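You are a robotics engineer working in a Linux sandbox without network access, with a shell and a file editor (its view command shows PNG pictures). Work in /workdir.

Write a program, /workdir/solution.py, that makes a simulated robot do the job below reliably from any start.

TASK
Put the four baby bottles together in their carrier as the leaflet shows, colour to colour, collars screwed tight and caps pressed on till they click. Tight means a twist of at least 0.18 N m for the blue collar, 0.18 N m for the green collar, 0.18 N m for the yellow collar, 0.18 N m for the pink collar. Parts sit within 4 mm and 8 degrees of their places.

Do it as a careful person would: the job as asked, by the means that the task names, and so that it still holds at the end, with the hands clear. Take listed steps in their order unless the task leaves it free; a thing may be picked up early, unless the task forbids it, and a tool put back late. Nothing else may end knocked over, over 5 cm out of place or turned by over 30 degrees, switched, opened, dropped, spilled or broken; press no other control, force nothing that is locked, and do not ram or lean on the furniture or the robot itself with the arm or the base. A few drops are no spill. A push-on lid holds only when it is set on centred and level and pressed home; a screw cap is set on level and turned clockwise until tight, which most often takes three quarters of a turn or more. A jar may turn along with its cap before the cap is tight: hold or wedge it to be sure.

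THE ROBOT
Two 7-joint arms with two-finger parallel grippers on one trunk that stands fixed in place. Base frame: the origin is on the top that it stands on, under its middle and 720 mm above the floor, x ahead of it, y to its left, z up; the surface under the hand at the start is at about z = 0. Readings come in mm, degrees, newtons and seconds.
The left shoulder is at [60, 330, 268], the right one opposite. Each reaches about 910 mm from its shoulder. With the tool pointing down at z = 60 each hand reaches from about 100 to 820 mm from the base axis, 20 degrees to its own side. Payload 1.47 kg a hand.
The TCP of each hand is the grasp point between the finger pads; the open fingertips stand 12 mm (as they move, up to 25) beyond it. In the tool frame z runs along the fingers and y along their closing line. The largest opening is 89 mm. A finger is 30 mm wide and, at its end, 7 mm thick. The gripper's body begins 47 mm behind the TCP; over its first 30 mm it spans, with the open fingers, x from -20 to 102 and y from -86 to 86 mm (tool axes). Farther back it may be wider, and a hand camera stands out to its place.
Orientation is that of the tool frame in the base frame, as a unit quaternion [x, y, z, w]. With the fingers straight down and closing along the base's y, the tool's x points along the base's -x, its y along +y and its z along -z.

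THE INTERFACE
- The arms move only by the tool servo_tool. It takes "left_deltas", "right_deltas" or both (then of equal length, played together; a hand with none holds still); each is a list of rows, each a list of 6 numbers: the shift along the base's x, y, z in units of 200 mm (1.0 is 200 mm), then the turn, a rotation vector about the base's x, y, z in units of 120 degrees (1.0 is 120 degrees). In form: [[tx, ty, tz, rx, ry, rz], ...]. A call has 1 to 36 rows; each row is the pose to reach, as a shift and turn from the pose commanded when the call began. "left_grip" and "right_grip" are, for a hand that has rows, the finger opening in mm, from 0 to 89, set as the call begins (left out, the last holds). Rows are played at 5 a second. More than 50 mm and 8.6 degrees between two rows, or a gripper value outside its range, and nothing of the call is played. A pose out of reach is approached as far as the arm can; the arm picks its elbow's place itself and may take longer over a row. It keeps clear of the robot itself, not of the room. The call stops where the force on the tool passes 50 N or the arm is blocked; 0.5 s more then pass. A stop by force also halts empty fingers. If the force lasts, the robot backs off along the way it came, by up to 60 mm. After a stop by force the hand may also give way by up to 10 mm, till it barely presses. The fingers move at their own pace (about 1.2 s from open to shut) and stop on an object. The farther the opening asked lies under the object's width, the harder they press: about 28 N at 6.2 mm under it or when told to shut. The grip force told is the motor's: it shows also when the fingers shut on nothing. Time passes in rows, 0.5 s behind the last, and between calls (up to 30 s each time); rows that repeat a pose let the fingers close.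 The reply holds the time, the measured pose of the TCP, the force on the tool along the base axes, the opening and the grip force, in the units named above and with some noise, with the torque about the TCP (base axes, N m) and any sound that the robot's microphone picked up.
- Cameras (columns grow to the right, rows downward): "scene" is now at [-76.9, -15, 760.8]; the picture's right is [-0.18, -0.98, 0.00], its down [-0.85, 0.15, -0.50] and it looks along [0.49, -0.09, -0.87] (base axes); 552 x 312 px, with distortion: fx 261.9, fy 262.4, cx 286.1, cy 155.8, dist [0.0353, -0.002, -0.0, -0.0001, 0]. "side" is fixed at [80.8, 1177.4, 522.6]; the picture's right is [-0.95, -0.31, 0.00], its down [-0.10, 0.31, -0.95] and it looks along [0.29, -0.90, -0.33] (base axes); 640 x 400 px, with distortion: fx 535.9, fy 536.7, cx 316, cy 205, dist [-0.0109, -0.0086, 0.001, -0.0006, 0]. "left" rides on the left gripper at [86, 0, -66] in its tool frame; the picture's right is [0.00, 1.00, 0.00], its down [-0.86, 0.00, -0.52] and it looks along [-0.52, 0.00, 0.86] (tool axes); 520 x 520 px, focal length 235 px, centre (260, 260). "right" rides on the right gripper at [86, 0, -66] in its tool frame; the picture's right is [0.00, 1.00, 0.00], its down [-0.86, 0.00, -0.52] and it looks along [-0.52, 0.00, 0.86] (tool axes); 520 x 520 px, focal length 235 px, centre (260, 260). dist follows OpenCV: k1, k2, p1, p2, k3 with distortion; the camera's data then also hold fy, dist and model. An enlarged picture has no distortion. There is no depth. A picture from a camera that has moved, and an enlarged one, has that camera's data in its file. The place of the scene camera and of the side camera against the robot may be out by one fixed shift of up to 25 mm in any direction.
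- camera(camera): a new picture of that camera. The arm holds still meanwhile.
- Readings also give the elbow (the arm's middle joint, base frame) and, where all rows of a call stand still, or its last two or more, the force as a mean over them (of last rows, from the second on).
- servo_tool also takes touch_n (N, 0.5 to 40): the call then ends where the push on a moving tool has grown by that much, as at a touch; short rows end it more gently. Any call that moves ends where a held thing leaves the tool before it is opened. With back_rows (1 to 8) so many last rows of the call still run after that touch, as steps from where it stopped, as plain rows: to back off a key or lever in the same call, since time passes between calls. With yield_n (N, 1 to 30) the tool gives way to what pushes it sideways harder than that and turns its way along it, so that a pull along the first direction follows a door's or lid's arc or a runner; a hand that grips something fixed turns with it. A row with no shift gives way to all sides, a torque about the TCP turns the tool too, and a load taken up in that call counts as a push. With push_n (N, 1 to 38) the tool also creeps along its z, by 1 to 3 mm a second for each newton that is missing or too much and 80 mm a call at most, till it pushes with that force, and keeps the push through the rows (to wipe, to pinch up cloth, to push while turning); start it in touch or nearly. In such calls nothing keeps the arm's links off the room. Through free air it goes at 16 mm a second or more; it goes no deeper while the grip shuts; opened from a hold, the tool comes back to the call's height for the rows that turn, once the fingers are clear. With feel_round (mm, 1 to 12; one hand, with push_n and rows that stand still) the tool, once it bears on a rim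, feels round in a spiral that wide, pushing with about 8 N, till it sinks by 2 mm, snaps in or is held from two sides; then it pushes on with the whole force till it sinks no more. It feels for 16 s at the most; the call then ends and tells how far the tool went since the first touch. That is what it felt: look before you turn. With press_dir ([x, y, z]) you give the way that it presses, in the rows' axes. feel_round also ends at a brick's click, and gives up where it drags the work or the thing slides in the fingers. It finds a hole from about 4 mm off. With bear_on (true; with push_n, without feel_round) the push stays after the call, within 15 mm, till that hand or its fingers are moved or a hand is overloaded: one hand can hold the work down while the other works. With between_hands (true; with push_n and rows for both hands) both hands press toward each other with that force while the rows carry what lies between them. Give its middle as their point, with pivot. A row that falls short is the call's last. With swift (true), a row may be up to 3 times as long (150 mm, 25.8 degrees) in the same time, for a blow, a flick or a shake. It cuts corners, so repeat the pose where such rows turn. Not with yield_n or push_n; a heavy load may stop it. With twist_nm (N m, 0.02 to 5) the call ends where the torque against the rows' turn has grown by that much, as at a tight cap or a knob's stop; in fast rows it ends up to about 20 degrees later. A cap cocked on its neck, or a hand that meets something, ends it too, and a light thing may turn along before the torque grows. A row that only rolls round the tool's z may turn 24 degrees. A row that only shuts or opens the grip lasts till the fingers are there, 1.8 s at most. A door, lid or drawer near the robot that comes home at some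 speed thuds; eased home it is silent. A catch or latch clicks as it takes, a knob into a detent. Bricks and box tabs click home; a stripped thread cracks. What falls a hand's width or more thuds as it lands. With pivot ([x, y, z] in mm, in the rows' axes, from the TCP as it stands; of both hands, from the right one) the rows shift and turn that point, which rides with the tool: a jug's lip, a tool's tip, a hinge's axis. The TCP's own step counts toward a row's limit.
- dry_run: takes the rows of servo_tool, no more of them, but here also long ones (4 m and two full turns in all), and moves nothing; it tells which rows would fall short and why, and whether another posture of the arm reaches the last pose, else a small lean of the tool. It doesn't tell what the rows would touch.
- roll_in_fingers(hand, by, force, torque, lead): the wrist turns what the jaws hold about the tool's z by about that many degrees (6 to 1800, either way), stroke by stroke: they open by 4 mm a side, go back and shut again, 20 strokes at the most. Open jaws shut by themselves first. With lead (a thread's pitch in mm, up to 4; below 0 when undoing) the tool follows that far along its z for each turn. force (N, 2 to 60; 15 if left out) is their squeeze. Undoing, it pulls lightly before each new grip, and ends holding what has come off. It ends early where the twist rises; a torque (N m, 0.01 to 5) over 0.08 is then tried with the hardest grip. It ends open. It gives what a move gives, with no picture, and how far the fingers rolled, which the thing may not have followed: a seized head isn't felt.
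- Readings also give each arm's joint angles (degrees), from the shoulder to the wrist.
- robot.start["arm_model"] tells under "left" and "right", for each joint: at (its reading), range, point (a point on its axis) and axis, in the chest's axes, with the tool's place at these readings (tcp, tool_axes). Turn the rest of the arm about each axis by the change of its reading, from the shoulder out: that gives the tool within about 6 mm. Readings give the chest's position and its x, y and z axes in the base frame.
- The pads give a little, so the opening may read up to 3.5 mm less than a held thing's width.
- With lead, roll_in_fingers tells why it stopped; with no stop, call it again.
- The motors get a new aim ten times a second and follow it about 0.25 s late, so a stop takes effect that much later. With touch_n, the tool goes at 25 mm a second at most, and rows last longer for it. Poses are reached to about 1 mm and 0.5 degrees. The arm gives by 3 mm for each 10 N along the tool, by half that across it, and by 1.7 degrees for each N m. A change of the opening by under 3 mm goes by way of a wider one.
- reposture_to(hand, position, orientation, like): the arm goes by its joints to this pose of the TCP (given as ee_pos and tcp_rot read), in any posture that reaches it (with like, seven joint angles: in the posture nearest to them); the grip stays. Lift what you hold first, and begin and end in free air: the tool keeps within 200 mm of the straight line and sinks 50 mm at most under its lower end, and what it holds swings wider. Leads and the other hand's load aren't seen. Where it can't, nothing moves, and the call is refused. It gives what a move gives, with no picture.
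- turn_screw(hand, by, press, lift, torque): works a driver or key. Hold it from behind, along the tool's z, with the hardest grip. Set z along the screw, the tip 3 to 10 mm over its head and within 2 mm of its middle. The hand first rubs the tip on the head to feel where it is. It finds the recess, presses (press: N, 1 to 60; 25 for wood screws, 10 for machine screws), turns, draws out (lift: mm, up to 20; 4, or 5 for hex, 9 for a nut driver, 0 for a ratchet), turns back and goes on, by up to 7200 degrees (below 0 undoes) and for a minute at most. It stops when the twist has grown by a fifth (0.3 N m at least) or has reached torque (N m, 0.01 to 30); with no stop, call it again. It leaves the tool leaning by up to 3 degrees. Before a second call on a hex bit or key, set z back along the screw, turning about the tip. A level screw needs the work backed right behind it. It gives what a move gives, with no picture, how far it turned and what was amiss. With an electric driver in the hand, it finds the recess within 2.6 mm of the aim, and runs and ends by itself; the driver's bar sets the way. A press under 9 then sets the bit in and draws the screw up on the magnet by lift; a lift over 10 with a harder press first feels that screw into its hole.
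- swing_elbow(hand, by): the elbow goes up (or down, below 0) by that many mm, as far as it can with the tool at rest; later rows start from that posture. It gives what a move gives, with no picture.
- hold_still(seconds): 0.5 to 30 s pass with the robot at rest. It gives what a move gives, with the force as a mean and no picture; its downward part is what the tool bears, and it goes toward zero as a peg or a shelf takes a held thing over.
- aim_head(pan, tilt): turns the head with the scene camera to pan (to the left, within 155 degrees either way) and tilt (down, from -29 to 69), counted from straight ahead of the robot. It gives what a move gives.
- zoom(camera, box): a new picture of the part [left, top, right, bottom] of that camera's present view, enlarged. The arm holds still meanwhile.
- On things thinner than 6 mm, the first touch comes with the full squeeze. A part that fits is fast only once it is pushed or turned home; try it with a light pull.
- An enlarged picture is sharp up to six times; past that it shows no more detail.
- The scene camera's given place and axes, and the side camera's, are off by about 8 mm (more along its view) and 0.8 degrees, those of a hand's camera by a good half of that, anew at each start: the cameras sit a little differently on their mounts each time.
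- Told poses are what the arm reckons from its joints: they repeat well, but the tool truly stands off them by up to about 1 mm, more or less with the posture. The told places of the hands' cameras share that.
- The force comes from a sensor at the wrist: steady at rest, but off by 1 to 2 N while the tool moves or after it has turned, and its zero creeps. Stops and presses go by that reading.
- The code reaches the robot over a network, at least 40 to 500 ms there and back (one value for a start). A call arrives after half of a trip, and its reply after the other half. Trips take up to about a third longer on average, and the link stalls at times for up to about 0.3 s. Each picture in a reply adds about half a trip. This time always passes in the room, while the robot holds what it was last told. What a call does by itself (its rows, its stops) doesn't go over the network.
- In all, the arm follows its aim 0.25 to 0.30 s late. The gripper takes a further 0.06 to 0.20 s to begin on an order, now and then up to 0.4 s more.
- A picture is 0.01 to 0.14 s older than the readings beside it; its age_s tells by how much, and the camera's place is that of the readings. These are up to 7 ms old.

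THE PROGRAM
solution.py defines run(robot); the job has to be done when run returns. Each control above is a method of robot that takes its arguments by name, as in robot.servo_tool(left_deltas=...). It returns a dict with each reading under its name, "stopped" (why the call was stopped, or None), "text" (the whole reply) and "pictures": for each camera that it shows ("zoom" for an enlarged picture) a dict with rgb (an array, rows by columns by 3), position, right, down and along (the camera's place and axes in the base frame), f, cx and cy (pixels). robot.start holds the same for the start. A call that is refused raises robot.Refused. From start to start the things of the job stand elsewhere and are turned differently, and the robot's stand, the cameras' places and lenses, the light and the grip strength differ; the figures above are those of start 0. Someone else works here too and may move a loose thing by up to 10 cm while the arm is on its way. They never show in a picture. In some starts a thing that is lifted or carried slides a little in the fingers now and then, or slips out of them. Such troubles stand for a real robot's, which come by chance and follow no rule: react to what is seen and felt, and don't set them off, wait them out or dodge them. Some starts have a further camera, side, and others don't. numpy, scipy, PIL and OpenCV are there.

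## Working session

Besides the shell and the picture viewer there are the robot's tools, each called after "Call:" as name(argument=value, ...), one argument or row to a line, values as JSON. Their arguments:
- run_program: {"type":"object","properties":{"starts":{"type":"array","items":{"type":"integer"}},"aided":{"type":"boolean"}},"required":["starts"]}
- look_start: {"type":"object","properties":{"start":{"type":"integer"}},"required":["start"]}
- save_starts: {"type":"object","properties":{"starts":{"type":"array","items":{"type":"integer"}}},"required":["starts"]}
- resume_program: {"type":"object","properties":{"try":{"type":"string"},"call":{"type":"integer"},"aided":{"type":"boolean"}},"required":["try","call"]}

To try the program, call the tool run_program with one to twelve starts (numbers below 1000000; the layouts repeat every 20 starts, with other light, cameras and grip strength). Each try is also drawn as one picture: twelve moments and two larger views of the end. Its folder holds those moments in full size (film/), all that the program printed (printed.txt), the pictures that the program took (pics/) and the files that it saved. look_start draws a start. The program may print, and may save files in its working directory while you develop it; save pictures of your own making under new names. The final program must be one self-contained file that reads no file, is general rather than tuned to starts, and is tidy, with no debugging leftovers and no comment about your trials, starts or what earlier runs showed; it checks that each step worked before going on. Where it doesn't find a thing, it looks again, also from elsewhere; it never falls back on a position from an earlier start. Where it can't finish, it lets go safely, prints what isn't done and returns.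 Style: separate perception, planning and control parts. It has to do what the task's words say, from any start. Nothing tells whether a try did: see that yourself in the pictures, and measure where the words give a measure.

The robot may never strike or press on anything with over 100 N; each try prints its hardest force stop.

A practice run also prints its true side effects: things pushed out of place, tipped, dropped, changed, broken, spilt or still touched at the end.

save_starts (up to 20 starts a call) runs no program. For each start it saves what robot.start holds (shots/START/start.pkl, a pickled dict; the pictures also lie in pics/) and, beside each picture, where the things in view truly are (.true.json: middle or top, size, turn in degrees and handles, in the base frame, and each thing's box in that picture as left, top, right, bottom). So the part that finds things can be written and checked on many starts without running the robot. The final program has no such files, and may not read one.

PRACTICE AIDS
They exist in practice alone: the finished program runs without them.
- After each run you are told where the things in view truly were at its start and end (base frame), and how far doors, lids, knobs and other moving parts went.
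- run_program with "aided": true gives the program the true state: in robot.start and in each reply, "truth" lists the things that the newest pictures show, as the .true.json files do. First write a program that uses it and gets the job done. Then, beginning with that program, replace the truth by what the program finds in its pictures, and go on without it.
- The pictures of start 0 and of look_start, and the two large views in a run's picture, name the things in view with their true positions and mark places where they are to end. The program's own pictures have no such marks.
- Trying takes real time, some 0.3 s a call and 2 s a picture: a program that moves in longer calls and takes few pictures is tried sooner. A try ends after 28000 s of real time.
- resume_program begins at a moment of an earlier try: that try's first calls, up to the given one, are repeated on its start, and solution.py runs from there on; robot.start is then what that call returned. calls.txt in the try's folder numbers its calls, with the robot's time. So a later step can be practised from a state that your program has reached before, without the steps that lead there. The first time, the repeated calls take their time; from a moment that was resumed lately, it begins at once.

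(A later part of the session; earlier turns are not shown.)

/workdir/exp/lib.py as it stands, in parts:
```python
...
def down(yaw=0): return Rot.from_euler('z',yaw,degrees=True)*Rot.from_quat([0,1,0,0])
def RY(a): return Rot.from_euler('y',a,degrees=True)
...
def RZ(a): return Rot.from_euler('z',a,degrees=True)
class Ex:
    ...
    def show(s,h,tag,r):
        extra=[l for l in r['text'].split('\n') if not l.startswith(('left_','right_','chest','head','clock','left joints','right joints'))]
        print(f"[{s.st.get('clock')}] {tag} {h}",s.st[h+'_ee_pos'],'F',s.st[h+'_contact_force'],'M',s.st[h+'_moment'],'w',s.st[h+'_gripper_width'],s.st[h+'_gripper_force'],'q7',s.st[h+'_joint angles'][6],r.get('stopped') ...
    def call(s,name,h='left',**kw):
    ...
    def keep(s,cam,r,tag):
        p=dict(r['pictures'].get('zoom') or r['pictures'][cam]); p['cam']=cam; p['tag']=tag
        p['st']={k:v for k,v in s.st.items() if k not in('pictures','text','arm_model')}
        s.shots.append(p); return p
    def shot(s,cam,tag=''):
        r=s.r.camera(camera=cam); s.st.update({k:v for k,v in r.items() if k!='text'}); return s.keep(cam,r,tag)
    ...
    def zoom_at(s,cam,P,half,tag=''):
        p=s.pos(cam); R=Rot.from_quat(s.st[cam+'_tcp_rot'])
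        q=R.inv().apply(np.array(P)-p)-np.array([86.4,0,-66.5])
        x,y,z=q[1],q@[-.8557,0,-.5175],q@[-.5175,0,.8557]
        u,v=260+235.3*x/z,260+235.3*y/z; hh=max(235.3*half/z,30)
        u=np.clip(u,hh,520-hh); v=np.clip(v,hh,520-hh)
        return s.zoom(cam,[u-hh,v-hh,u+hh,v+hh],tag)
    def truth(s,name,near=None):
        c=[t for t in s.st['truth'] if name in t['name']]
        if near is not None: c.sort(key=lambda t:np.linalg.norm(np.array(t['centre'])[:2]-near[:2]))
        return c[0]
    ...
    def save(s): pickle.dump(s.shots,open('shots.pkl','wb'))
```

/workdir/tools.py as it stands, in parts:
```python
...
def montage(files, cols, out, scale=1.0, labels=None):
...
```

View /workdir/view/a.png

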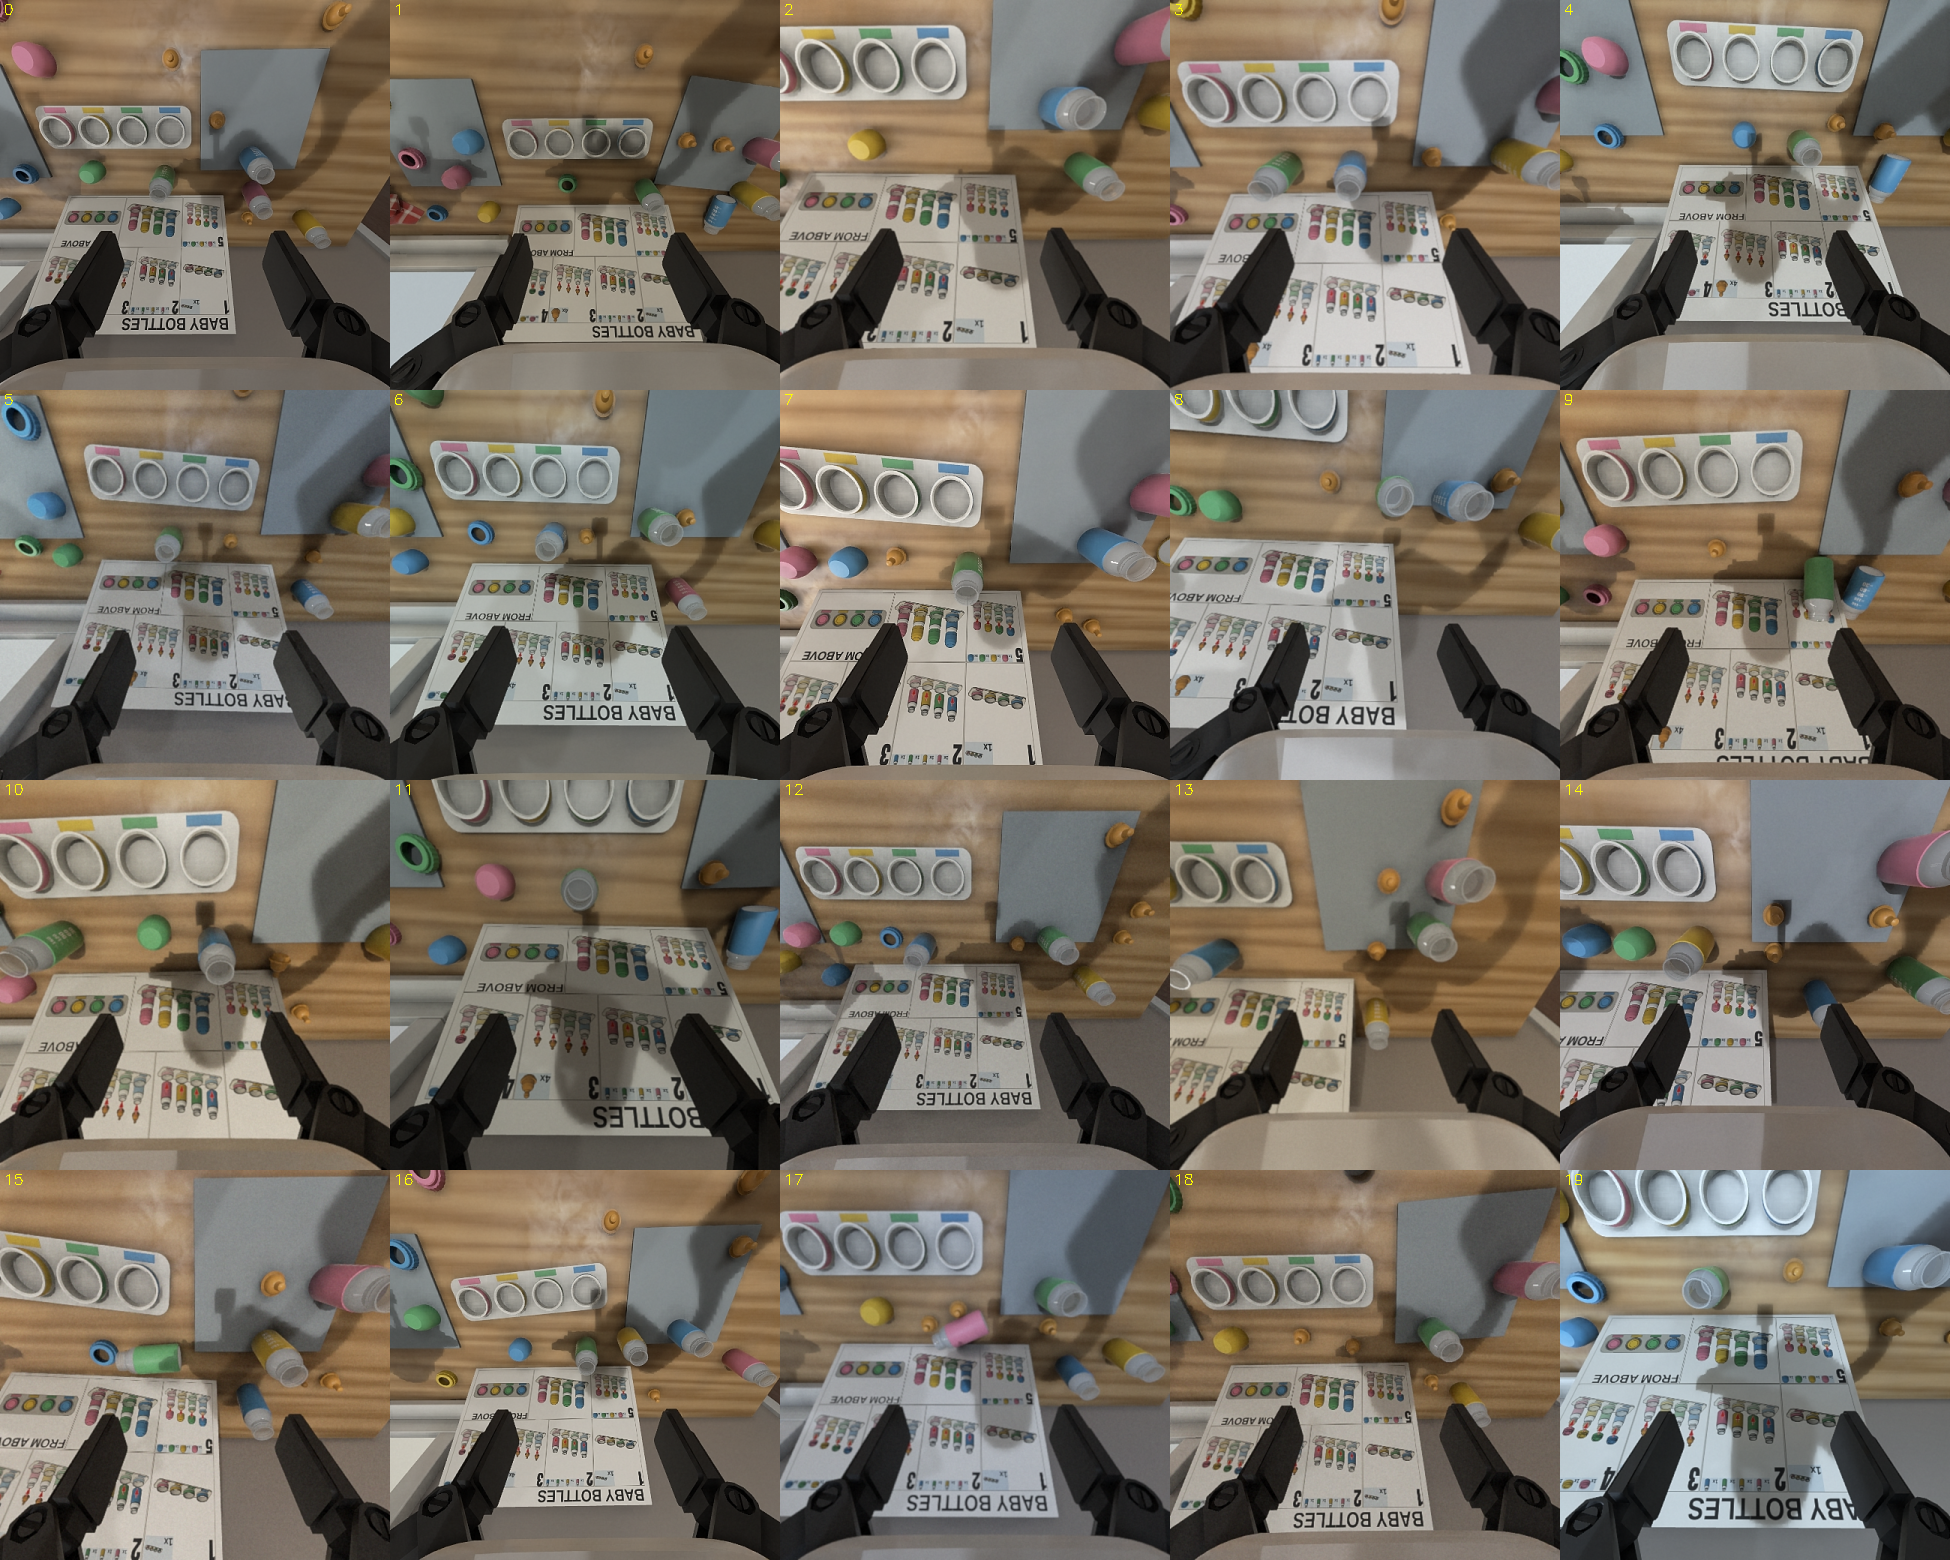

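View /workdir/view/b.png

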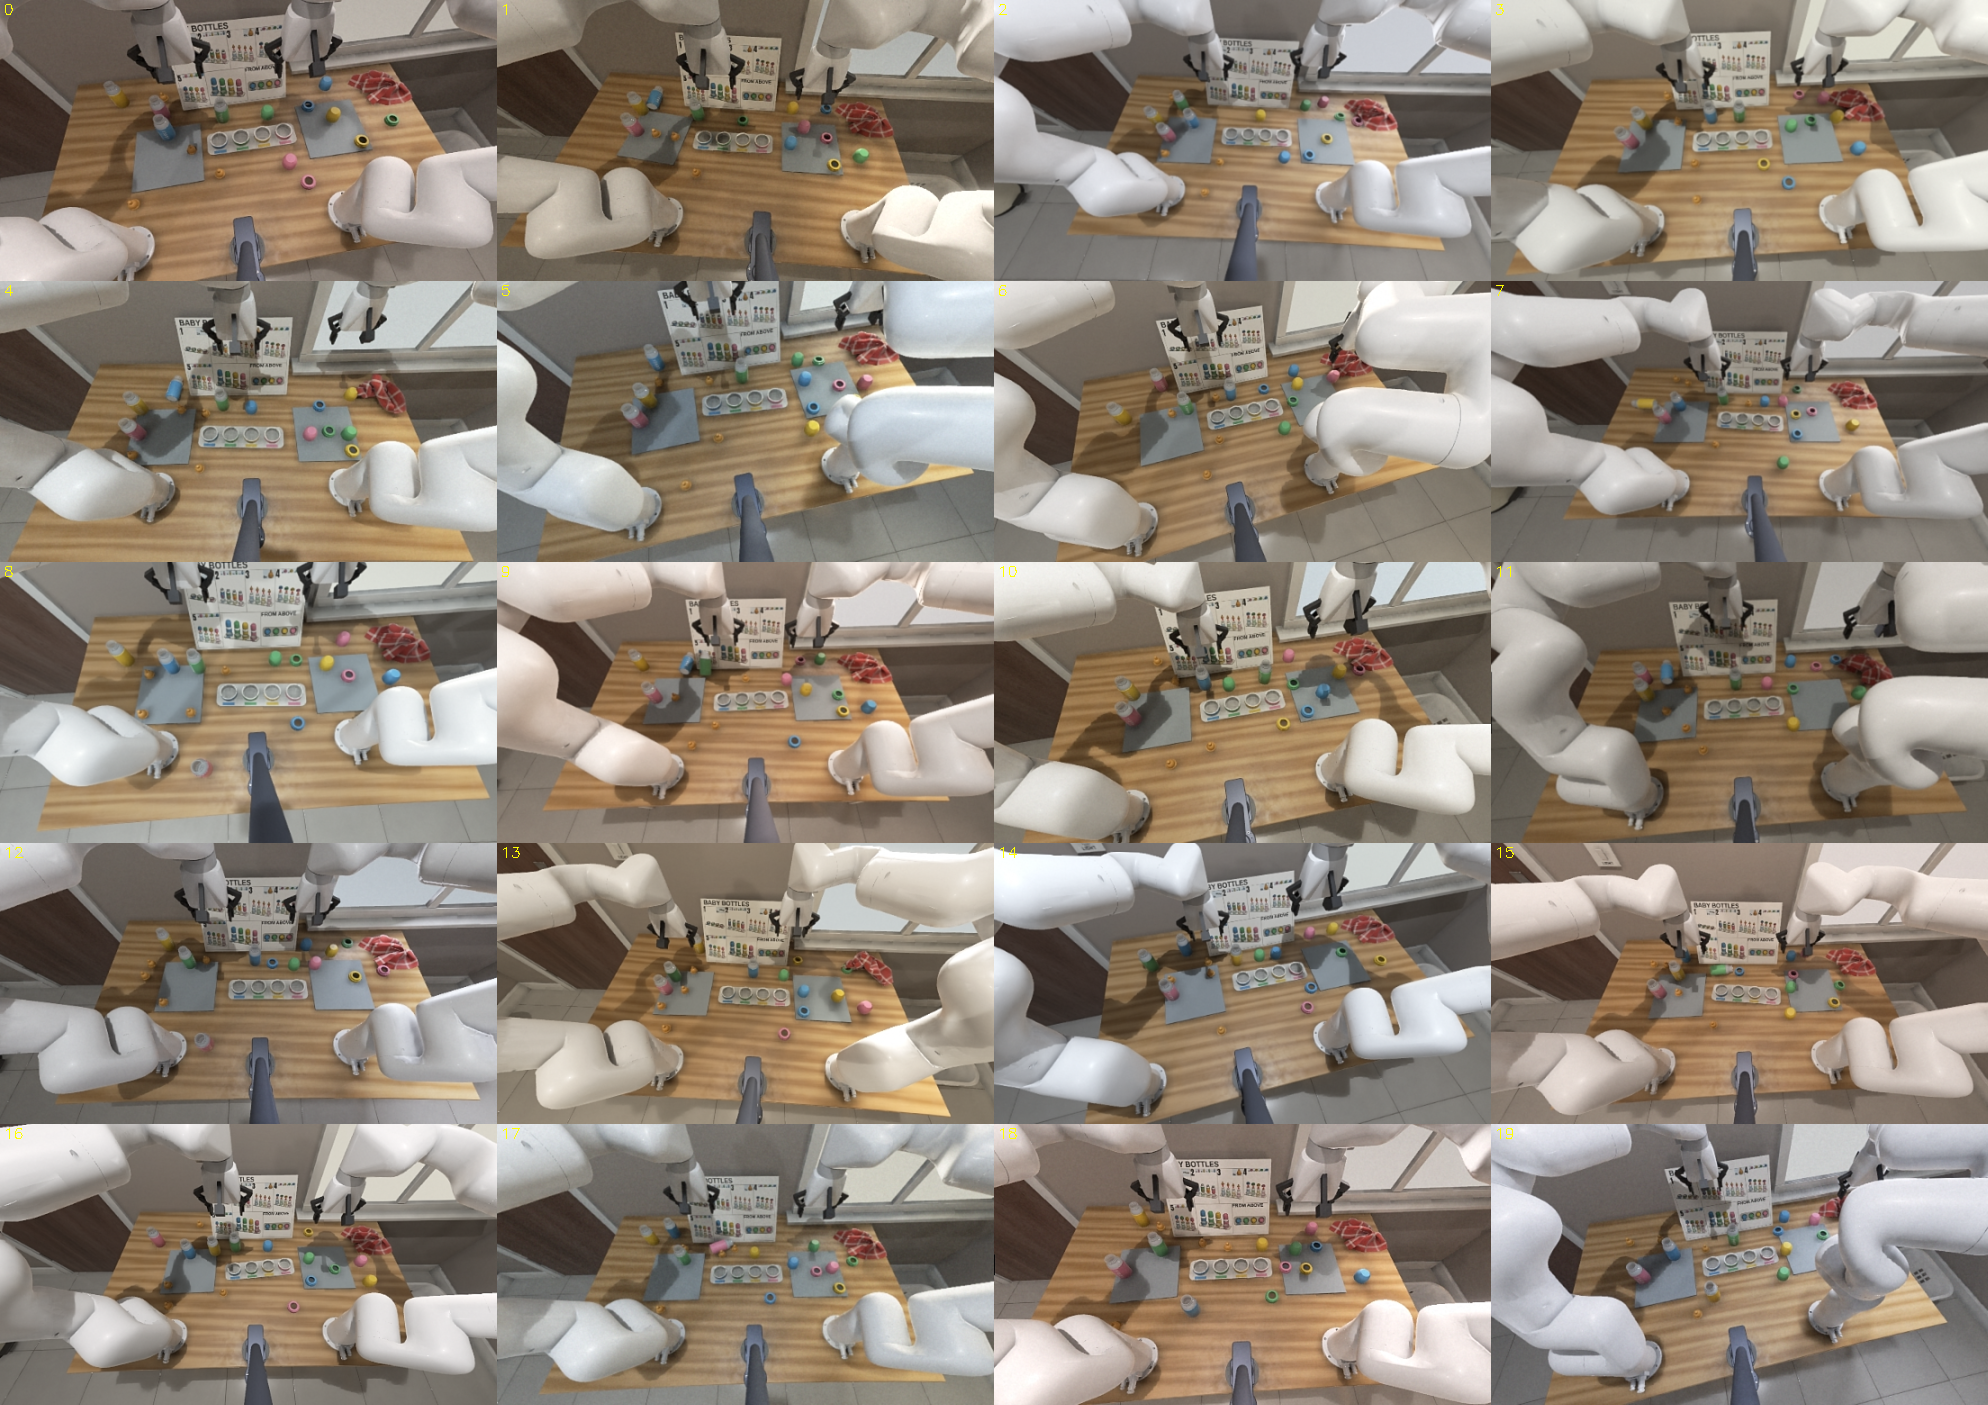

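```bash
cd /workdir; cat > exp/e4.py <<'EOF'
def both(e,goal):
    rows={}; n=1
    for h,(p,yaw,tilt) in goal.items():
        p0,y0,t0=e.par[h]
        n=max(n,np.linalg.norm(np.array(p)-p0)/45,(abs(yaw-y0)+abs(tilt-t0))/8)
    n=int(np.ceil(n))
    for h,(p,yaw,tilt) in goal.items():
        p0,y0,t0=e.par[h]; R0=e.cmd[h][1]; r=[]
        for i in range(1,n+1):
            a=i/n; R=RZ(y0+(yaw-y0)*a)*RY(-(t0+(tilt-t0)*a))*down()
            r.append(list((np.array(p)-p0)*a/200)+list((R*R0.inv()).as_rotvec(degrees=True)/120))
        rows[h+'_deltas']=r; e.par[h]=(np.array(p,float),yaw,tilt); e.cmd[h]=(np.array(p,float),R)
    r=e.r.servo_tool(**rows); e.st.update(r)
    for h in goal: print(r['clock'],h,n,r[h+'_ee_pos'],r[h+'_joint angles'],r['stopped'])
def run(robot):
    e=Ex(robot); t0=time.time(); print('wall',time.strftime('%H:%M:%S'))
    e.par={h:(e.cmd[h][0],0,0) for h in e.cmd}
    T={(t['name'],tuple(t['centre'])):t for t in e.st['truth']}
    c=np.array(e.truth('carrier')['centre'])
    for h in ('left','right'): e.keep(h,e.st,'start')
    for k,(p,yaw,tilt) in enumerate([((330,230,330),0,-8),((400,400,330),80,-5),((400,280,330),190,8),((380,190,300),270,0)]):
        both(e,{'left':(p,yaw,tilt),'right':((p[0],-p[1],p[2]),-yaw,tilt)})
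        for h in ('left','right'):
            e.shot(h,'survey%d'%k)
            if k!=1: e.zoom_at(h,c,170,'carrier%d'%k)
    e.save()
    print('wall',time.strftime('%H:%M:%S'))
    if TEST:
        both(e,{'left':((350,330,300),180,0),'right':((300,-480,330),-180,0)})
        for tgt in [(164,382,36),(153,249,36),(60,183,36),(-14,175,116),(374,-305,125),(200,380,36)]:
            p0=e.cmd['left'][0]; d=np.array(tgt)-p0
            rows=[list(np.r_[d[:2]*a,-150*a]/200)+[0,0,0] for a in np.linspace(.1,1,10)]+[list(np.r_[d[:2],-150+(d[2]+150)*a]/200)+[0,0,0] for a in np.linspace(.2,1,5)]
            r=robot.dry_run(left_deltas=rows); print(tgt,{k:v for k,v in r.items() if k!='pictures'})
        for p,yaw,like in [((250,330,250),180,None),((400,100,250),90,None),((170,380,180),200,[20,-10,0,165,170,-25,0]),((400,300,250),90,[0,0,0,110,0,70,-90])]:
            try:
                kw={'like':like} if like else {}
                t=e.st['clock']; r=robot.reposture_to(hand='left',position=list(p),orientation=list(down(yaw).as_quat()),**kw); q=e.st['left_joint angles']; e.st.update(r); print(p,yaw,'dt',r['clock']-t,q,'\n',r['text'])
            except robot.Refused as x: print('refused',p,x)
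    print('wall',time.strftime('%H:%M:%S'))
TEST=True
EOF
cat exp/lib.py exp/e4.py > solution.py
```

```text
(no output)
```

Call:
run_program(
  starts=[8,14,9],
  aided=true,
)

```text
start 8: the program ran to its end; ended at 25 s after 29 calls; force stops 0; side effects: none; picture: runs/011_start8/film.png
truly, at the start (base frame, mm): bottle carrier middle [239.0, -27.0, 15.0], turned -94.0 degrees; blue baby bottle middle [368.0, 304.0, 63.0], turned -7.0 degrees; rubber teat middle [343.0, 389.0, 30.0], turned 137.0 degrees; green baby bottle middle [362.0, 206.0, 63.0], turned -135.0 degrees; rubber teat middle [345.0, 103.0, 22.0], turned -61.0 degrees; yellow baby bottle middle [417.0, 486.0, 55.0], turned 51.0 degrees; rubber teat middle [186.0, 394.0, 30.0], turned 88.0 degrees; pink baby bottle middle [-14.0, 175.0, 55.0], turned 58.0 degrees; rubber teat middle [181.0, 228.0, 30.0], turned 88.0 degrees; blue collar middle [119.0, -146.0, 10.0], turned -147.0 degrees; blue bottle cap middle [273.0, -516.0, 23.0], turned 126.0 degrees; green collar middle [377.0, -174.0, 10.0], turned -178.0 degrees; green bottle cap middle [383.0, -92.0, 23.0], turned 46.0 degrees; yellow collar middle [154.0, -528.0, 10.0], turned 112.0 degrees; yellow bottle cap middle [344.0, -285.0, 31.0], turned 30.0 degrees; pink collar middle [290.0, -359.0, 18.0], turned -91.0 degrees
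truly, at the end (base frame, mm): bottle carrier middle [239.0, -27.0, 15.0], turned -94.0 degrees; blue baby bottle middle [368.0, 304.0, 63.0], turned -7.0 degrees; rubber teat middle [343.0, 389.0, 30.0], turned 137.0 degrees; green baby bottle middle [362.0, 206.0, 63.0], turned -135.0 degrees; rubber teat middle [345.0, 103.0, 22.0], turned -61.0 degrees; yellow baby bottle middle [417.0, 486.0, 55.0], turned 51.0 degrees; rubber teat middle [186.0, 394.0, 30.0], turned 88.0 degrees; pink baby bottle middle [-14.0, 175.0, 55.0], turned 58.0 degrees; rubber teat middle [181.0, 228.0, 30.0], turned 88.0 degrees; blue collar middle [119.0, -146.0, 10.0], turned -147.0 degrees; blue bottle cap middle [273.0, -516.0, 23.0], turned 126.0 degrees; green collar middle [377.0, -174.0, 10.0], turned -178.0 degrees; green bottle cap middle [383.0, -92.0, 23.0], turned 46.0 degrees; yellow collar middle [154.0, -528.0, 10.0], turned 112.0 degrees; yellow bottle cap middle [344.0, -285.0, 31.0], turned 30.0 degrees; pink collar middle [290.0, -359.0, 18.0], turned -91.0 degrees
1, -1.4, 79.4, 1.7] 
 clock: 20.7
left_ee_pos: [249.8, 330.0, 250.1]
left_tcp_rot: [1.0, 0.0, 0.0, 0.0]
left_contact_force: [-0.9, -4.9, 3.2]
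left_moment: [0.75, -0.12, 0.04]
left_gripper_width: 88.7
left_gripper_force: 0.1
left_joint angles: [2.7, -62.2, -1.8, 157.4, -1.6, 84.7, 2.0]
left_elbow: [-174.2, 343.1, 451.0]
right_ee_pos: [299.7, -480.3, 329.8]
right_tcp_rot: [1.0, 0.0, 0.002, -0.001]
right_contact_force: [-1.3, 0.8, 0.6]
right_moment: [-0.25, -0.36, -0.15]
right_gripper_width: 88.7
right_gripper_force: 0.1
right_joint angles: [26.1, -52.7, -35.3, 131.7, -27.3, 94.6, 0.5]
right_elbow: [-113.0, -448.2, 480.1]
chest position: [0.0, -0.2, 268.0]
chest axes: [[1.0, 0.0001, 0.0], [-0.0001, 1.0, 0.0], [0.0, 0.0, 1.0]]
head pan, tilt: [-3.9, 68.6]
(400, 100, 250) 90 dt 2.0 [2.7, -62.2, -1.8, 157.4, -1.6, 84.7, 2.0] 
 clock: 22.7
left_ee_pos: [400.1, 98.7, 250.1]
left_tcp_rot: [-0.707, 0.708, 0.0, -0.001]
left_contact_force: [-1.0, -3.1, 2.3]
left_moment: [0.48, -0.15, 0.03]
left_gripper_width: 88.7
left_gripper_force: 0.0
left_joint angles: [45.3, -12.1, -10.3, 125.9, -2.3, 66.1, -53.9]
left_elbow: [58.7, 343.9, 565.0]
right_ee_pos: [299.6, -480.7, 329.8]
right_tcp_rot: [1.0, -0.001, 0.002, -0.001]
right_contact_force: [-1.3, 0.7, 1.1]
right_moment: [-0.23, -0.35, -0.15]
right_gripper_width: 88.7
right_gripper_force: 0.0
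right_joint angles: [26.1, -52.8, -35.3, 131.7, -27.4, 94.6, 0.5]
right_elbow: [-113.1, -447.9, 479.1]
chest position: [0.0, -0.3, 268.0]
chest axes: [[1.0, -0.0002, 0.0], [0.0002, 1.0, 0.0], [0.0, 0.0, 1.0]]
head pan, tilt: [-3.9, 68.6]
refused (170, 380, 180) it found no way there; nothing moved
(400, 300, 250) 90 dt 2.3000000000000007 [45.3, -12.1, -10.3, 125.9, -2.3, 66.1, -53.9] 
 clock: 25.0
left_ee_pos: [399.8, 299.1, 250.4]
left_tcp_rot: [0.708, -0.706, -0.001, -0.001]
left_contact_force: [-0.8, -3.3, 2.2]
left_moment: [0.52, -0.11, 0.03]
left_gripper_width: 88.7
left_gripper_force: 0.0
left_joint angles: [25.3, -27.3, -17.2, 137.9, -8.6, 68.6, -76.7]
left_elbow: [-15.0, 382.0, 551.2]
right_ee_pos: [299.7, -480.5, 329.8]
right_tcp_rot: [1.0, -0.001, 0.002, -0.001]
right_contact_force: [-1.4, 1.0, 1.3]
right_moment: [-0.27, -0.37, -0.15]
right_gripper_width: 88.7
right_gripper_force: 0.0
right_joint angles: [26.1, -52.7, -35.3, 131.7, -27.4, 94.6, 0.5]
right_elbow: [-113.1, -447.8, 479.8]
chest position: [0.0, -0.2, 268.0]
chest axes: [[1.0, 0.0, 0.0], [0.0, 1.0, 0.0], [0.0, 0.0, 1.0]]
head pan, tilt: [-3.9, 68.6]
wall 01:15:24

start 14: the program ran to its end; ended at 34 s after 29 calls; force stops 0; side effects: none; picture: runs/011_start14/film.png
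truly, at the start (base frame, mm): bottle carrier middle [374.0, -185.0, 15.0], turned -91.0 degrees; blue baby bottle middle [593.0, 163.0, 55.0], turned 97.0 degrees; rubber teat middle [505.0, 72.0, 22.0], turned 70.0 degrees; green baby bottle middle [541.0, 317.0, 55.0], turned 18.0 degrees; rubber teat middle [439.0, 68.0, 30.0], turned 99.0 degrees; yellow baby bottle middle [485.0, -59.0, 55.0], turned -53.0 degrees; rubber teat middle [177.0, 62.0, 22.0], turned -104.0 degrees; pink baby bottle middle [370.0, 233.0, 63.0], turned -90.0 degrees; rubber teat middle [442.0, 235.0, 30.0], turned 65.0 degrees; blue collar middle [274.0, -338.0, 10.0], turned 169.0 degrees; blue bottle cap middle [481.0, -243.0, 23.0], turned -16.0 degrees; green collar middle [416.0, -544.0, 18.0], turned 158.0 degrees; green bottle cap middle [486.0, -166.0, 23.0], turned -77.0 degrees; yellow collar middle [337.0, -696.0, 10.0], turned -165.0 degrees; yellow bottle cap middle [564.0, -563.0, 23.0], turned 87.0 degrees; pink collar middle [193.0, -291.0, 10.0], turned -117.0 degrees
truly, at the end (base frame, mm): bottle carrier middle [374.0, -185.0, 15.0], turned -91.0 degrees; blue baby bottle middle [593.0, 163.0, 55.0], turned 97.0 degrees; rubber teat middle [505.0, 72.0, 22.0], turned 70.0 degrees; green baby bottle middle [541.0, 317.0, 55.0], turned 18.0 degrees; rubber teat middle [439.0, 68.0, 30.0], turned 99.0 degrees; yellow baby bottle middle [485.0, -59.0, 55.0], turned -53.0 degrees; rubber teat middle [177.0, 62.0, 22.0], turned -104.0 degrees; pink baby bottle middle [370.0, 233.0, 63.0], turned -90.0 degrees; rubber teat middle [442.0, 235.0, 30.0], turned 65.0 degrees; blue collar middle [274.0, -338.0, 10.0], turned 169.0 degrees; blue bottle cap middle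 [481.0, -243.0, 23.0], turned -16.0 degrees; green collar middle [416.0, -544.0, 18.0], turned 158.0 degrees; green bottle cap middle [486.0, -166.0, 23.0], turned -77.0 degrees; yellow collar middle [337.0, -696.0, 10.0], turned -165.0 degrees; yellow bottle cap middle [564.0, -563.0, 23.0], turned 87.0 degrees; pink collar middle [193.0, -291.0, 10.0], turned -117.0 degrees
, 80.2, -8.5] 
 clock: 28.3
left_ee_pos: [249.9, 330.5, 249.7]
left_tcp_rot: [1.0, 0.001, 0.003, -0.002]
left_contact_force: [-0.2, 0.8, 4.1]
left_moment: [-0.12, -0.05, 0.0]
left_gripper_width: 88.8
left_gripper_force: 0.1
left_joint angles: [-4.4, -62.6, 3.0, 157.6, 2.5, 84.6, -3.2]
left_elbow: [-175.2, 309.2, 449.0]
right_ee_pos: [300.2, -479.8, 329.9]
right_tcp_rot: [1.0, 0.001, -0.002, -0.001]
right_contact_force: [-1.2, 0.7, -4.3]
right_moment: [-0.19, -0.22, -0.2]
right_gripper_width: 88.8
right_gripper_force: 0.0
right_joint angles: [27.1, -52.8, -35.7, 131.4, -27.7, 95.1, 1.0]
right_elbow: [-110.9, -451.8, 478.9]
chest position: [0.0, -0.0, 267.9]
chest axes: [[1.0, 0.0, 0.0], [0.0, 1.0, 0.0], [0.0, 0.0, 1.0]]
head pan, tilt: [-12.7, 59.7]
(400, 100, 250) 90 dt 2.8000000000000007 [-4.4, -62.6, 3.0, 157.6, 2.5, 84.6, -3.2] 
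 clock: 31.1
left_ee_pos: [399.6, 101.1, 249.9]
left_tcp_rot: [-0.707, 0.708, 0.0, 0.0]
left_contact_force: [0.0, 1.0, 2.6]
left_moment: [-0.15, -0.02, 0.01]
left_gripper_width: 88.8
left_gripper_force: 0.1
left_joint angles: [45.5, -12.5, -10.6, 126.3, -2.5, 66.0, -54.0]
left_elbow: [58.2, 346.0, 564.9]
right_ee_pos: [300.1, -480.2, 329.8]
right_tcp_rot: [1.0, 0.0, -0.002, -0.001]
right_contact_force: [-1.4, 0.7, -4.4]
right_moment: [-0.18, -0.25, -0.19]
right_gripper_width: 88.8
right_gripper_force: 0.0
right_joint angles: [27.1, -52.8, -35.7, 131.4, -27.7, 95.1, 1.0]
right_elbow: [-110.9, -451.8, 478.9]
chest position: [0.0, -0.0, 267.9]
chest axes: [[1.0, 0.0, 0.0], [0.0, 1.0, 0.0], [0.0, 0.0, 1.0]]
head pan, tilt: [-12.7, 59.7]
refused (170, 380, 180) it found no way there; nothing moved
(400, 300, 250) 90 dt 2.799999999999997 [45.5, -12.5, -10.6, 126.3, -2.5, 66.0, -54.0] 
 clock: 33.9
left_ee_pos: [400.7, 298.5, 250.1]
left_tcp_rot: [0.708, -0.706, -0.001, -0.001]
left_contact_force: [-0.3, 0.5, 2.6]
left_moment: [-0.08, -0.06, 0.0]
left_gripper_width: 88.8
left_gripper_force: 0.2
left_joint angles: [25.0, -27.1, -16.8, 137.9, -8.4, 68.4, -76.9]
left_elbow: [-14.1, 381.0, 552.0]
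right_ee_pos: [300.2, -480.0, 329.7]
right_tcp_rot: [1.0, 0.0, -0.002, -0.001]
right_contact_force: [-1.2, 0.5, -4.6]
right_moment: [-0.15, -0.21, -0.19]
right_gripper_width: 88.8
right_gripper_force: 0.1
right_joint angles: [27.1, -52.8, -35.7, 131.4, -27.7, 95.1, 1.0]
right_elbow: [-110.9, -451.8, 478.9]
chest position: [0.0, -0.0, 267.9]
chest axes: [[1.0, 0.0, 0.0], [0.0, 1.0, 0.0], [0.0, 0.0, 1.0]]
head pan, tilt: [-12.7, 59.7]
wall 01:15:35

start 9: the program ran to its end; ended at 29 s after 29 calls; force stops 0; side effects: none; picture: runs/011_start9/film.png
truly, at the start (base frame, mm): bottle carrier middle [353.0, 16.0, 15.0], turned -88.0 degrees; blue baby bottle middle [567.0, 325.0, 25.0], turned -97.0 degrees; rubber teat middle [370.0, 350.0, 30.0], turned 90.0 degrees; green baby bottle middle [536.0, 228.0, 56.0], turned 50.0 degrees; rubber teat middle [233.0, 163.0, 22.0], turned -66.0 degrees; yellow baby bottle middle [559.0, 543.0, 55.0], turned 148.0 degrees; rubber teat middle [153.0, 249.0, 22.0], turned 60.0 degrees; pink baby bottle middle [370.0, 433.0, 63.0], turned -90.0 degrees; rubber teat middle [474.0, 40.0, 22.0], turned -7.0 degrees; blue collar middle [160.0, -154.0, 10.0], turned -3.0 degrees; blue bottle cap middle [305.0, -486.0, 23.0], turned -150.0 degrees; green collar middle [370.0, -373.0, 18.0], turned 90.0 degrees; green bottle cap middle [581.0, -332.0, 23.0], turned -29.0 degrees; yellow collar middle [287.0, -373.0, 18.0], turned 90.0 degrees; yellow bottle cap middle [395.0, -233.0, 31.0], turned -86.0 degrees; pink collar middle [582.0, -236.0, 10.0], turned -96.0 degrees
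truly, at the end (base frame, mm): bottle carrier middle [353.0, 16.0, 15.0], turned -88.0 degrees; blue baby bottle middle [567.0, 325.0, 25.0], turned -97.0 degrees; rubber teat middle [370.0, 350.0, 30.0], turned 90.0 degrees; green baby bottle middle [536.0, 228.0, 56.0], turned 50.0 degrees; rubber teat middle [233.0, 163.0, 22.0], turned -66.0 degrees; yellow baby bottle middle [559.0, 543.0, 55.0], turned 148.0 degrees; rubber teat middle [153.0, 249.0, 22.0], turned 60.0 degrees; pink baby bottle middle [370.0, 433.0, 63.0], turned -90.0 degrees; rubber teat middle [474.0, 40.0, 22.0], turned -7.0 degrees; blue collar middle [160.0, -154.0, 10.0], turned -3.0 degrees; blue bottle cap middle [305.0, -486.0, 23.0], turned -150.0 degrees; green collar middle [370.0, -373.0, 18.0], turned 90.0 degrees; green bottle cap middle [581.0, -332.0, 23.0], turned -29.0 degrees; yellow collar middle [287.0, -373.0, 18.0], turned 90.0 degrees; yellow bottle cap middle [395.0, -233.0, 31.0], turned -86.0 degrees; pink collar middle [582.0, -236.0, 10.0], turned -96.0 degrees
7.8, 3.9, 80.0, -4.1] 
 clock: 23.4
left_ee_pos: [249.4, 329.3, 249.9]
left_tcp_rot: [1.0, 0.002, 0.0, 0.0]
left_contact_force: [-3.6, 4.1, 0.1]
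left_moment: [-0.57, -0.65, -0.04]
left_gripper_width: 88.8
left_gripper_force: 0.1
left_joint angles: [-4.6, -62.4, 3.2, 157.5, 2.9, 84.8, -3.2]
left_elbow: [-173.9, 308.1, 450.0]
right_ee_pos: [300.2, -480.1, 329.7]
right_tcp_rot: [1.0, -0.002, -0.002, -0.001]
right_contact_force: [0.1, -0.7, 0.7]
right_moment: [0.17, 0.02, 0.01]
right_gripper_width: 88.8
right_gripper_force: 0.0
right_joint angles: [25.5, -52.0, -35.1, 131.5, -26.8, 94.4, 0.2]
right_elbow: [-111.0, -445.1, 481.9]
chest position: [0.1, -0.1, 268.2]
chest axes: [[1.0, 0.0001, 0.0], [-0.0001, 1.0, 0.0], [0.0, 0.0, 1.0]]
head pan, tilt: [-1.0, 60.0]
(400, 100, 250) 90 dt 2.8000000000000007 [-4.6, -62.4, 3.2, 157.5, 2.9, 84.8, -3.2] 
 clock: 26.2
left_ee_pos: [400.2, 100.7, 250.2]
left_tcp_rot: [0.708, -0.707, -0.001, -0.002]
left_contact_force: [-2.8, 3.1, 0.1]
left_moment: [-0.42, -0.52, -0.03]
left_gripper_width: 88.8
left_gripper_force: 0.2
left_joint angles: [45.7, -12.3, -10.7, 126.1, -2.7, 66.1, -53.6]
left_elbow: [59.2, 346.1, 564.9]
right_ee_pos: [300.1, -480.2, 329.7]
right_tcp_rot: [1.0, -0.002, -0.001, -0.001]
right_contact_force: [0.1, -0.5, 0.7]
right_moment: [0.13, 0.03, 0.01]
right_gripper_width: 88.8
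right_gripper_force: 0.1
right_joint angles: [25.5, -52.0, -35.0, 131.5, -26.8, 94.4, 0.2]
right_elbow: [-112.0, -445.0, 481.9]
chest position: [0.1, -0.1, 268.2]
chest axes: [[1.0, 0.0, 0.0], [0.0, 1.0, 0.0], [0.0, 0.0, 1.0]]
head pan, tilt: [-1.0, 60.0]
refused (170, 380, 180) it found no way there; nothing moved
(400, 300, 250) 90 dt 2.5 [45.7, -12.3, -10.7, 126.1, -2.7, 66.1, -53.6] 
 clock: 28.7
left_ee_pos: [400.7, 298.9, 249.9]
left_tcp_rot: [0.708, -0.707, -0.001, -0.002]
left_contact_force: [-2.7, 3.1, 0.1]
left_moment: [-0.44, -0.5, -0.04]
left_gripper_width: 88.8
left_gripper_force: 0.1
left_joint angles: [25.7, -27.2, -17.5, 137.9, -8.8, 68.4, -76.7]
left_elbow: [-14.1, 383.1, 552.0]
right_ee_pos: [300.2, -480.1, 329.7]
right_tcp_rot: [1.0, -0.002, -0.001, -0.001]
right_contact_force: [0.2, -0.5, 0.9]
right_moment: [0.13, 0.04, 0.02]
right_gripper_width: 88.8
right_gripper_force: 0.1
right_joint angles: [25.4, -52.0, -35.0, 131.5, -26.8, 94.4, 0.2]
right_elbow: [-112.0, -445.0, 481.9]
chest position: [0.1, -0.1, 268.2]
chest axes: [[1.0, 0.0, 0.0], [0.0, 1.0, 0.0], [0.0, 0.0, 1.0]]
head pan, tilt: [-1.0, 60.0]
wall 01:15:28
```

```bash
cd /workdir; grep wall runs/01[1-3]*/printed.txt
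```

```text
runs/011_start14/printed.txt:wall 01:14:36
runs/011_start14/printed.txt:wall 01:15:15
runs/011_start14/printed.txt:wall 01:15:35
runs/011_start8/printed.txt:wall 01:14:36
runs/011_start8/printed.txt:wall 01:15:08
runs/011_start8/printed.txt:wall 01:15:24
runs/011_start9/printed.txt:wall 01:14:36
runs/011_start9/printed.txt:wall 01:15:11
runs/011_start9/printed.txt:wall 01:15:28
```

```bash
cd /workdir; sed -n 1,22p runs/011_start8/printed.txt | cut -c1-900; python -c "
import pickle, tools
S=pickle.load(open('runs/011_start8/shots.pkl','rb'))
tools.montage([s['rgb'] for s in S],4,'view/a.png',labels=[s['cam']+s['tag'] for s in S],scale=0.9)
print(S[2]['st']['truth'][0])
"
```

```text
wall 01:14:36
1.4 left 3 [330.1, 229.9, 330.3] [37.4, -31.8, -14.0, 127.1, -4.0, 91.2, -153.9] None
1.4 right 3 [329.4, -230.4, 329.8] [74.7, -43.4, -37.8, 126.4, -19.4, 95.9, -134.5] None
5.4 left 11 [400.0, 400.3, 330.6] [12.9, -26.1, -21.8, 122.9, -4.5, 83.2, -106.0] None
5.4 right 11 [399.4, -400.4, 329.7] [47.4, -38.6, -44.6, 122.3, -21.0, 87.5, -89.1] None
10.0 left 16 [400.0, 280.0, 329.9] [-2.5, -19.9, 7.6, 118.7, 4.4, 88.8, 13.9] None
10.0 right 16 [399.9, -279.9, 330.2] [27.4, -20.6, -16.9, 118.5, -2.9, 88.9, 22.3] None
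14.0 left 11 [380.5, 189.5, 300.7] [-12.6, -29.6, 28.9, 128.9, 14.1, 77.8, 100.0] None
14.0 right 11 [380.1, -189.8, 300.0] [17.0, -25.4, 5.5, 129.4, 2.3, 75.9, 111.7] None
wall 01:15:08
18.2 left 12 [350.0, 330.0, 299.9] [3.4, -37.8, -2.7, 138.1, -1.4, 79.4, 1.7] None
18.2 right 12 [299.7, -480.9, 330.0] [26.1, -52.7, -35.3, 131.6, -27.4, 94.6, 0.4] None
(164, 382, 36) {'stopped': None, 'text': "left hand would fall short: row 10, 11, 12, 13, 14, 15 (row 10: the arm would meet the robot's body; short by 24.0 mm and 0.0 degrees; no clear posture reaches the last pose from here; it does with the tool turned by [-15.0, 0.0, 0.0] degrees about the base axes)", 'left hand would fall short': "row 10, 11, 12, 13, 14, 15 (row 10: the arm would meet the robot's body; short by 24.0 mm and 0.0 degrees; no clear posture reaches the last pose from here; it does with the tool turned by [-15.0, 0.0, 0.0] degrees about the base axes)", 'truth': [{'name': 'bottle carrier', 'centre': [239.0, -27.0, 15.0], 'size': [330.0, 90.0, 30.0], 'yaw': -94.0, 'tilt': 0, 'foot_top_z': [0.0, 30.0]}, {'name': 'blue baby bottle', 'centre': [368.0, 304.0, 63.0], 'size': [51.0, 51.0, 110.0], 'yaw': -7.0, 'tilt': 0, 'foot_top_z': [8.0, 118.0]}, {'name': 'rubber teat', 'cent
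(153, 249, 36) {'stopped': None, 'text': 'left hand would fall short: row 12, 13, 14, 15 (row 12: joint 2, 4 at its end (1 is at the shoulder); short by 13.0 mm and 0.0 degrees; no clear posture reaches the last pose from here; it does with the tool turned by [-11.0, 11.0, 0.0] degrees about the base axes)', 'left hand would fall short': 'row 12, 13, 14, 15 (row 12: joint 2, 4 at its end (1 is at the shoulder); short by 13.0 mm and 0.0 degrees; no clear posture reaches the last pose from here; it does with the tool turned by [-11.0, 11.0, 0.0] degrees about the base axes)', 'truth': [{'name': 'bottle carrier', 'centre': [239.0, -27.0, 15.0], 'size': [330.0, 90.0, 30.0], 'yaw': -94.0, 'tilt': 0, 'foot_top_z': [0.0, 30.0]}, {'name': 'blue baby bottle', 'centre': [368.0, 304.0, 63.0], 'size': [51.0, 51.0, 110.0], 'yaw': -7.0, 'tilt': 0, 'foot_top_z': [8.0, 118.0]}, {'name': 'rubber teat', '
(60, 183, 36) {'stopped': None, 'text': "left hand would fall short: row 8, 9, 10, 11, 12, 13, 14, 15 (row 8: the arm would meet the robot's body; short by 21.0 mm and 0.0 degrees; no clear posture reaches the last pose from here; it does with the tool turned by [15.0, 0.0, 0.0] degrees about the base axes)", 'left hand would fall short': "row 8, 9, 10, 11, 12, 13, 14, 15 (row 8: the arm would meet the robot's body; short by 21.0 mm and 0.0 degrees; no clear posture reaches the last pose from here; it does with the tool turned by [15.0, 0.0, 0.0] degrees about the base axes)", 'truth': [{'name': 'bottle carrier', 'centre': [239.0, -27.0, 15.0], 'size': [330.0, 90.0, 30.0], 'yaw': -94.0, 'tilt': 0, 'foot_top_z': [0.0, 30.0]}, {'name': 'blue baby bottle', 'centre': [368.0, 304.0, 63.0], 'size': [51.0, 51.0, 110.0], 'yaw': -7.0, 'tilt': 0, 'foot_top_z': [8.0, 118.0]}, {'name': 'rubber teat'
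(-14, 175, 116) {'stopped': None, 'text': "left hand would fall short: row 6, 7, 8, 9, 10, 11, 12, 13, 14, 15 (row 6: the arm would meet the robot's body; short by 21.0 mm and 0.0 degrees; another posture of the arm reaches the last pose)", 'left hand would fall short': "row 6, 7, 8, 9, 10, 11, 12, 13, 14, 15 (row 6: the arm would meet the robot's body; short by 21.0 mm and 0.0 degrees; another posture of the arm reaches the last pose)", 'truth': [{'name': 'bottle carrier', 'centre': [239.0, -27.0, 15.0], 'size': [330.0, 90.0, 30.0], 'yaw': -94.0, 'tilt': 0, 'foot_top_z': [0.0, 30.0]}, {'name': 'blue baby bottle', 'centre': [368.0, 304.0, 63.0], 'size': [51.0, 51.0, 110.0], 'yaw': -7.0, 'tilt': 0, 'foot_top_z': [8.0, 118.0]}, {'name': 'rubber teat', 'centre': [343.0, 389.0, 30.0], 'size': [35.0, 35.0, 44.0], 'yaw': 137.0, 'tilt': 0, 'foot_top_z': [8.0, 52.0]}, {'name': 'green baby bottle
(374, -305, 125) {'stopped': None, 'text': 'every row is in reach', 'every row is in reach': '', 'truth': [{'name': 'bottle carrier', 'centre': [239.0, -27.0, 15.0], 'size': [330.0, 90.0, 30.0], 'yaw': -94.0, 'tilt': 0, 'foot_top_z': [0.0, 30.0]}, {'name': 'blue baby bottle', 'centre': [368.0, 304.0, 63.0], 'size': [51.0, 51.0, 110.0], 'yaw': -7.0, 'tilt': 0, 'foot_top_z': [8.0, 118.0]}, {'name': 'rubber teat', 'centre': [343.0, 389.0, 30.0], 'size': [35.0, 35.0, 44.0], 'yaw': 137.0, 'tilt': 0, 'foot_top_z': [8.0, 52.0]}, {'name': 'green baby bottle', 'centre': [362.0, 206.0, 63.0], 'size': [51.0, 51.0, 110.0], 'yaw': -135.0, 'tilt': 0, 'foot_top_z': [8.0, 118.0]}, {'name': 'rubber teat', 'centre': [345.0, 103.0, 22.0], 'size': [35.0, 35.0, 44.0], 'yaw': -61.0, 'tilt': 0, 'foot_top_z': [0.0, 44.0]}, {'name': 'yellow baby bottle', 'centre': [417.0, 486.0, 55.0], 'size': [51.0, 51.0, 110.0
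(200, 380, 36) {'stopped': None, 'text': 'left hand would fall short: row 13, 14, 15 (row 13: joint 2, 4 at its end (1 is at the shoulder); short by 5.0 mm and 0.0 degrees; another posture of the arm reaches the last pose)', 'left hand would fall short': 'row 13, 14, 15 (row 13: joint 2, 4 at its end (1 is at the shoulder); short by 5.0 mm and 0.0 degrees; another posture of the arm reaches the last pose)', 'truth': [{'name': 'bottle carrier', 'centre': [239.0, -27.0, 15.0], 'size': [330.0, 90.0, 30.0], 'yaw': -94.0, 'tilt': 0, 'foot_top_z': [0.0, 30.0]}, {'name': 'blue baby bottle', 'centre': [368.0, 304.0, 63.0], 'size': [51.0, 51.0, 110.0], 'yaw': -7.0, 'tilt': 0, 'foot_top_z': [8.0, 118.0]}, {'name': 'rubber teat', 'centre': [343.0, 389.0, 30.0], 'size': [35.0, 35.0, 44.0], 'yaw': 137.0, 'tilt': 0, 'foot_top_z': [8.0, 52.0]}, {'name': 'green baby bottle', 'centre': [362.0, 206.0, 63.
(250, 330, 250) 180 dt 2.5 [3.4, -37.8, -2.7, 138.1, -1.4, 79.4, 1.7] 
 clock: 20.7
left_ee_pos: [249.8, 330.0, 250.1]
left_tcp_rot: [1.0, 0.0, 0.0, 0.0]
{'name': 'bottle carrier', 'centre': [239.0, -27.0, 15.0], 'size': [330.0, 90.0, 30.0], 'yaw': -94.0, 'tilt': 0, 'foot_top_z': [0.0, 30.0]}
```

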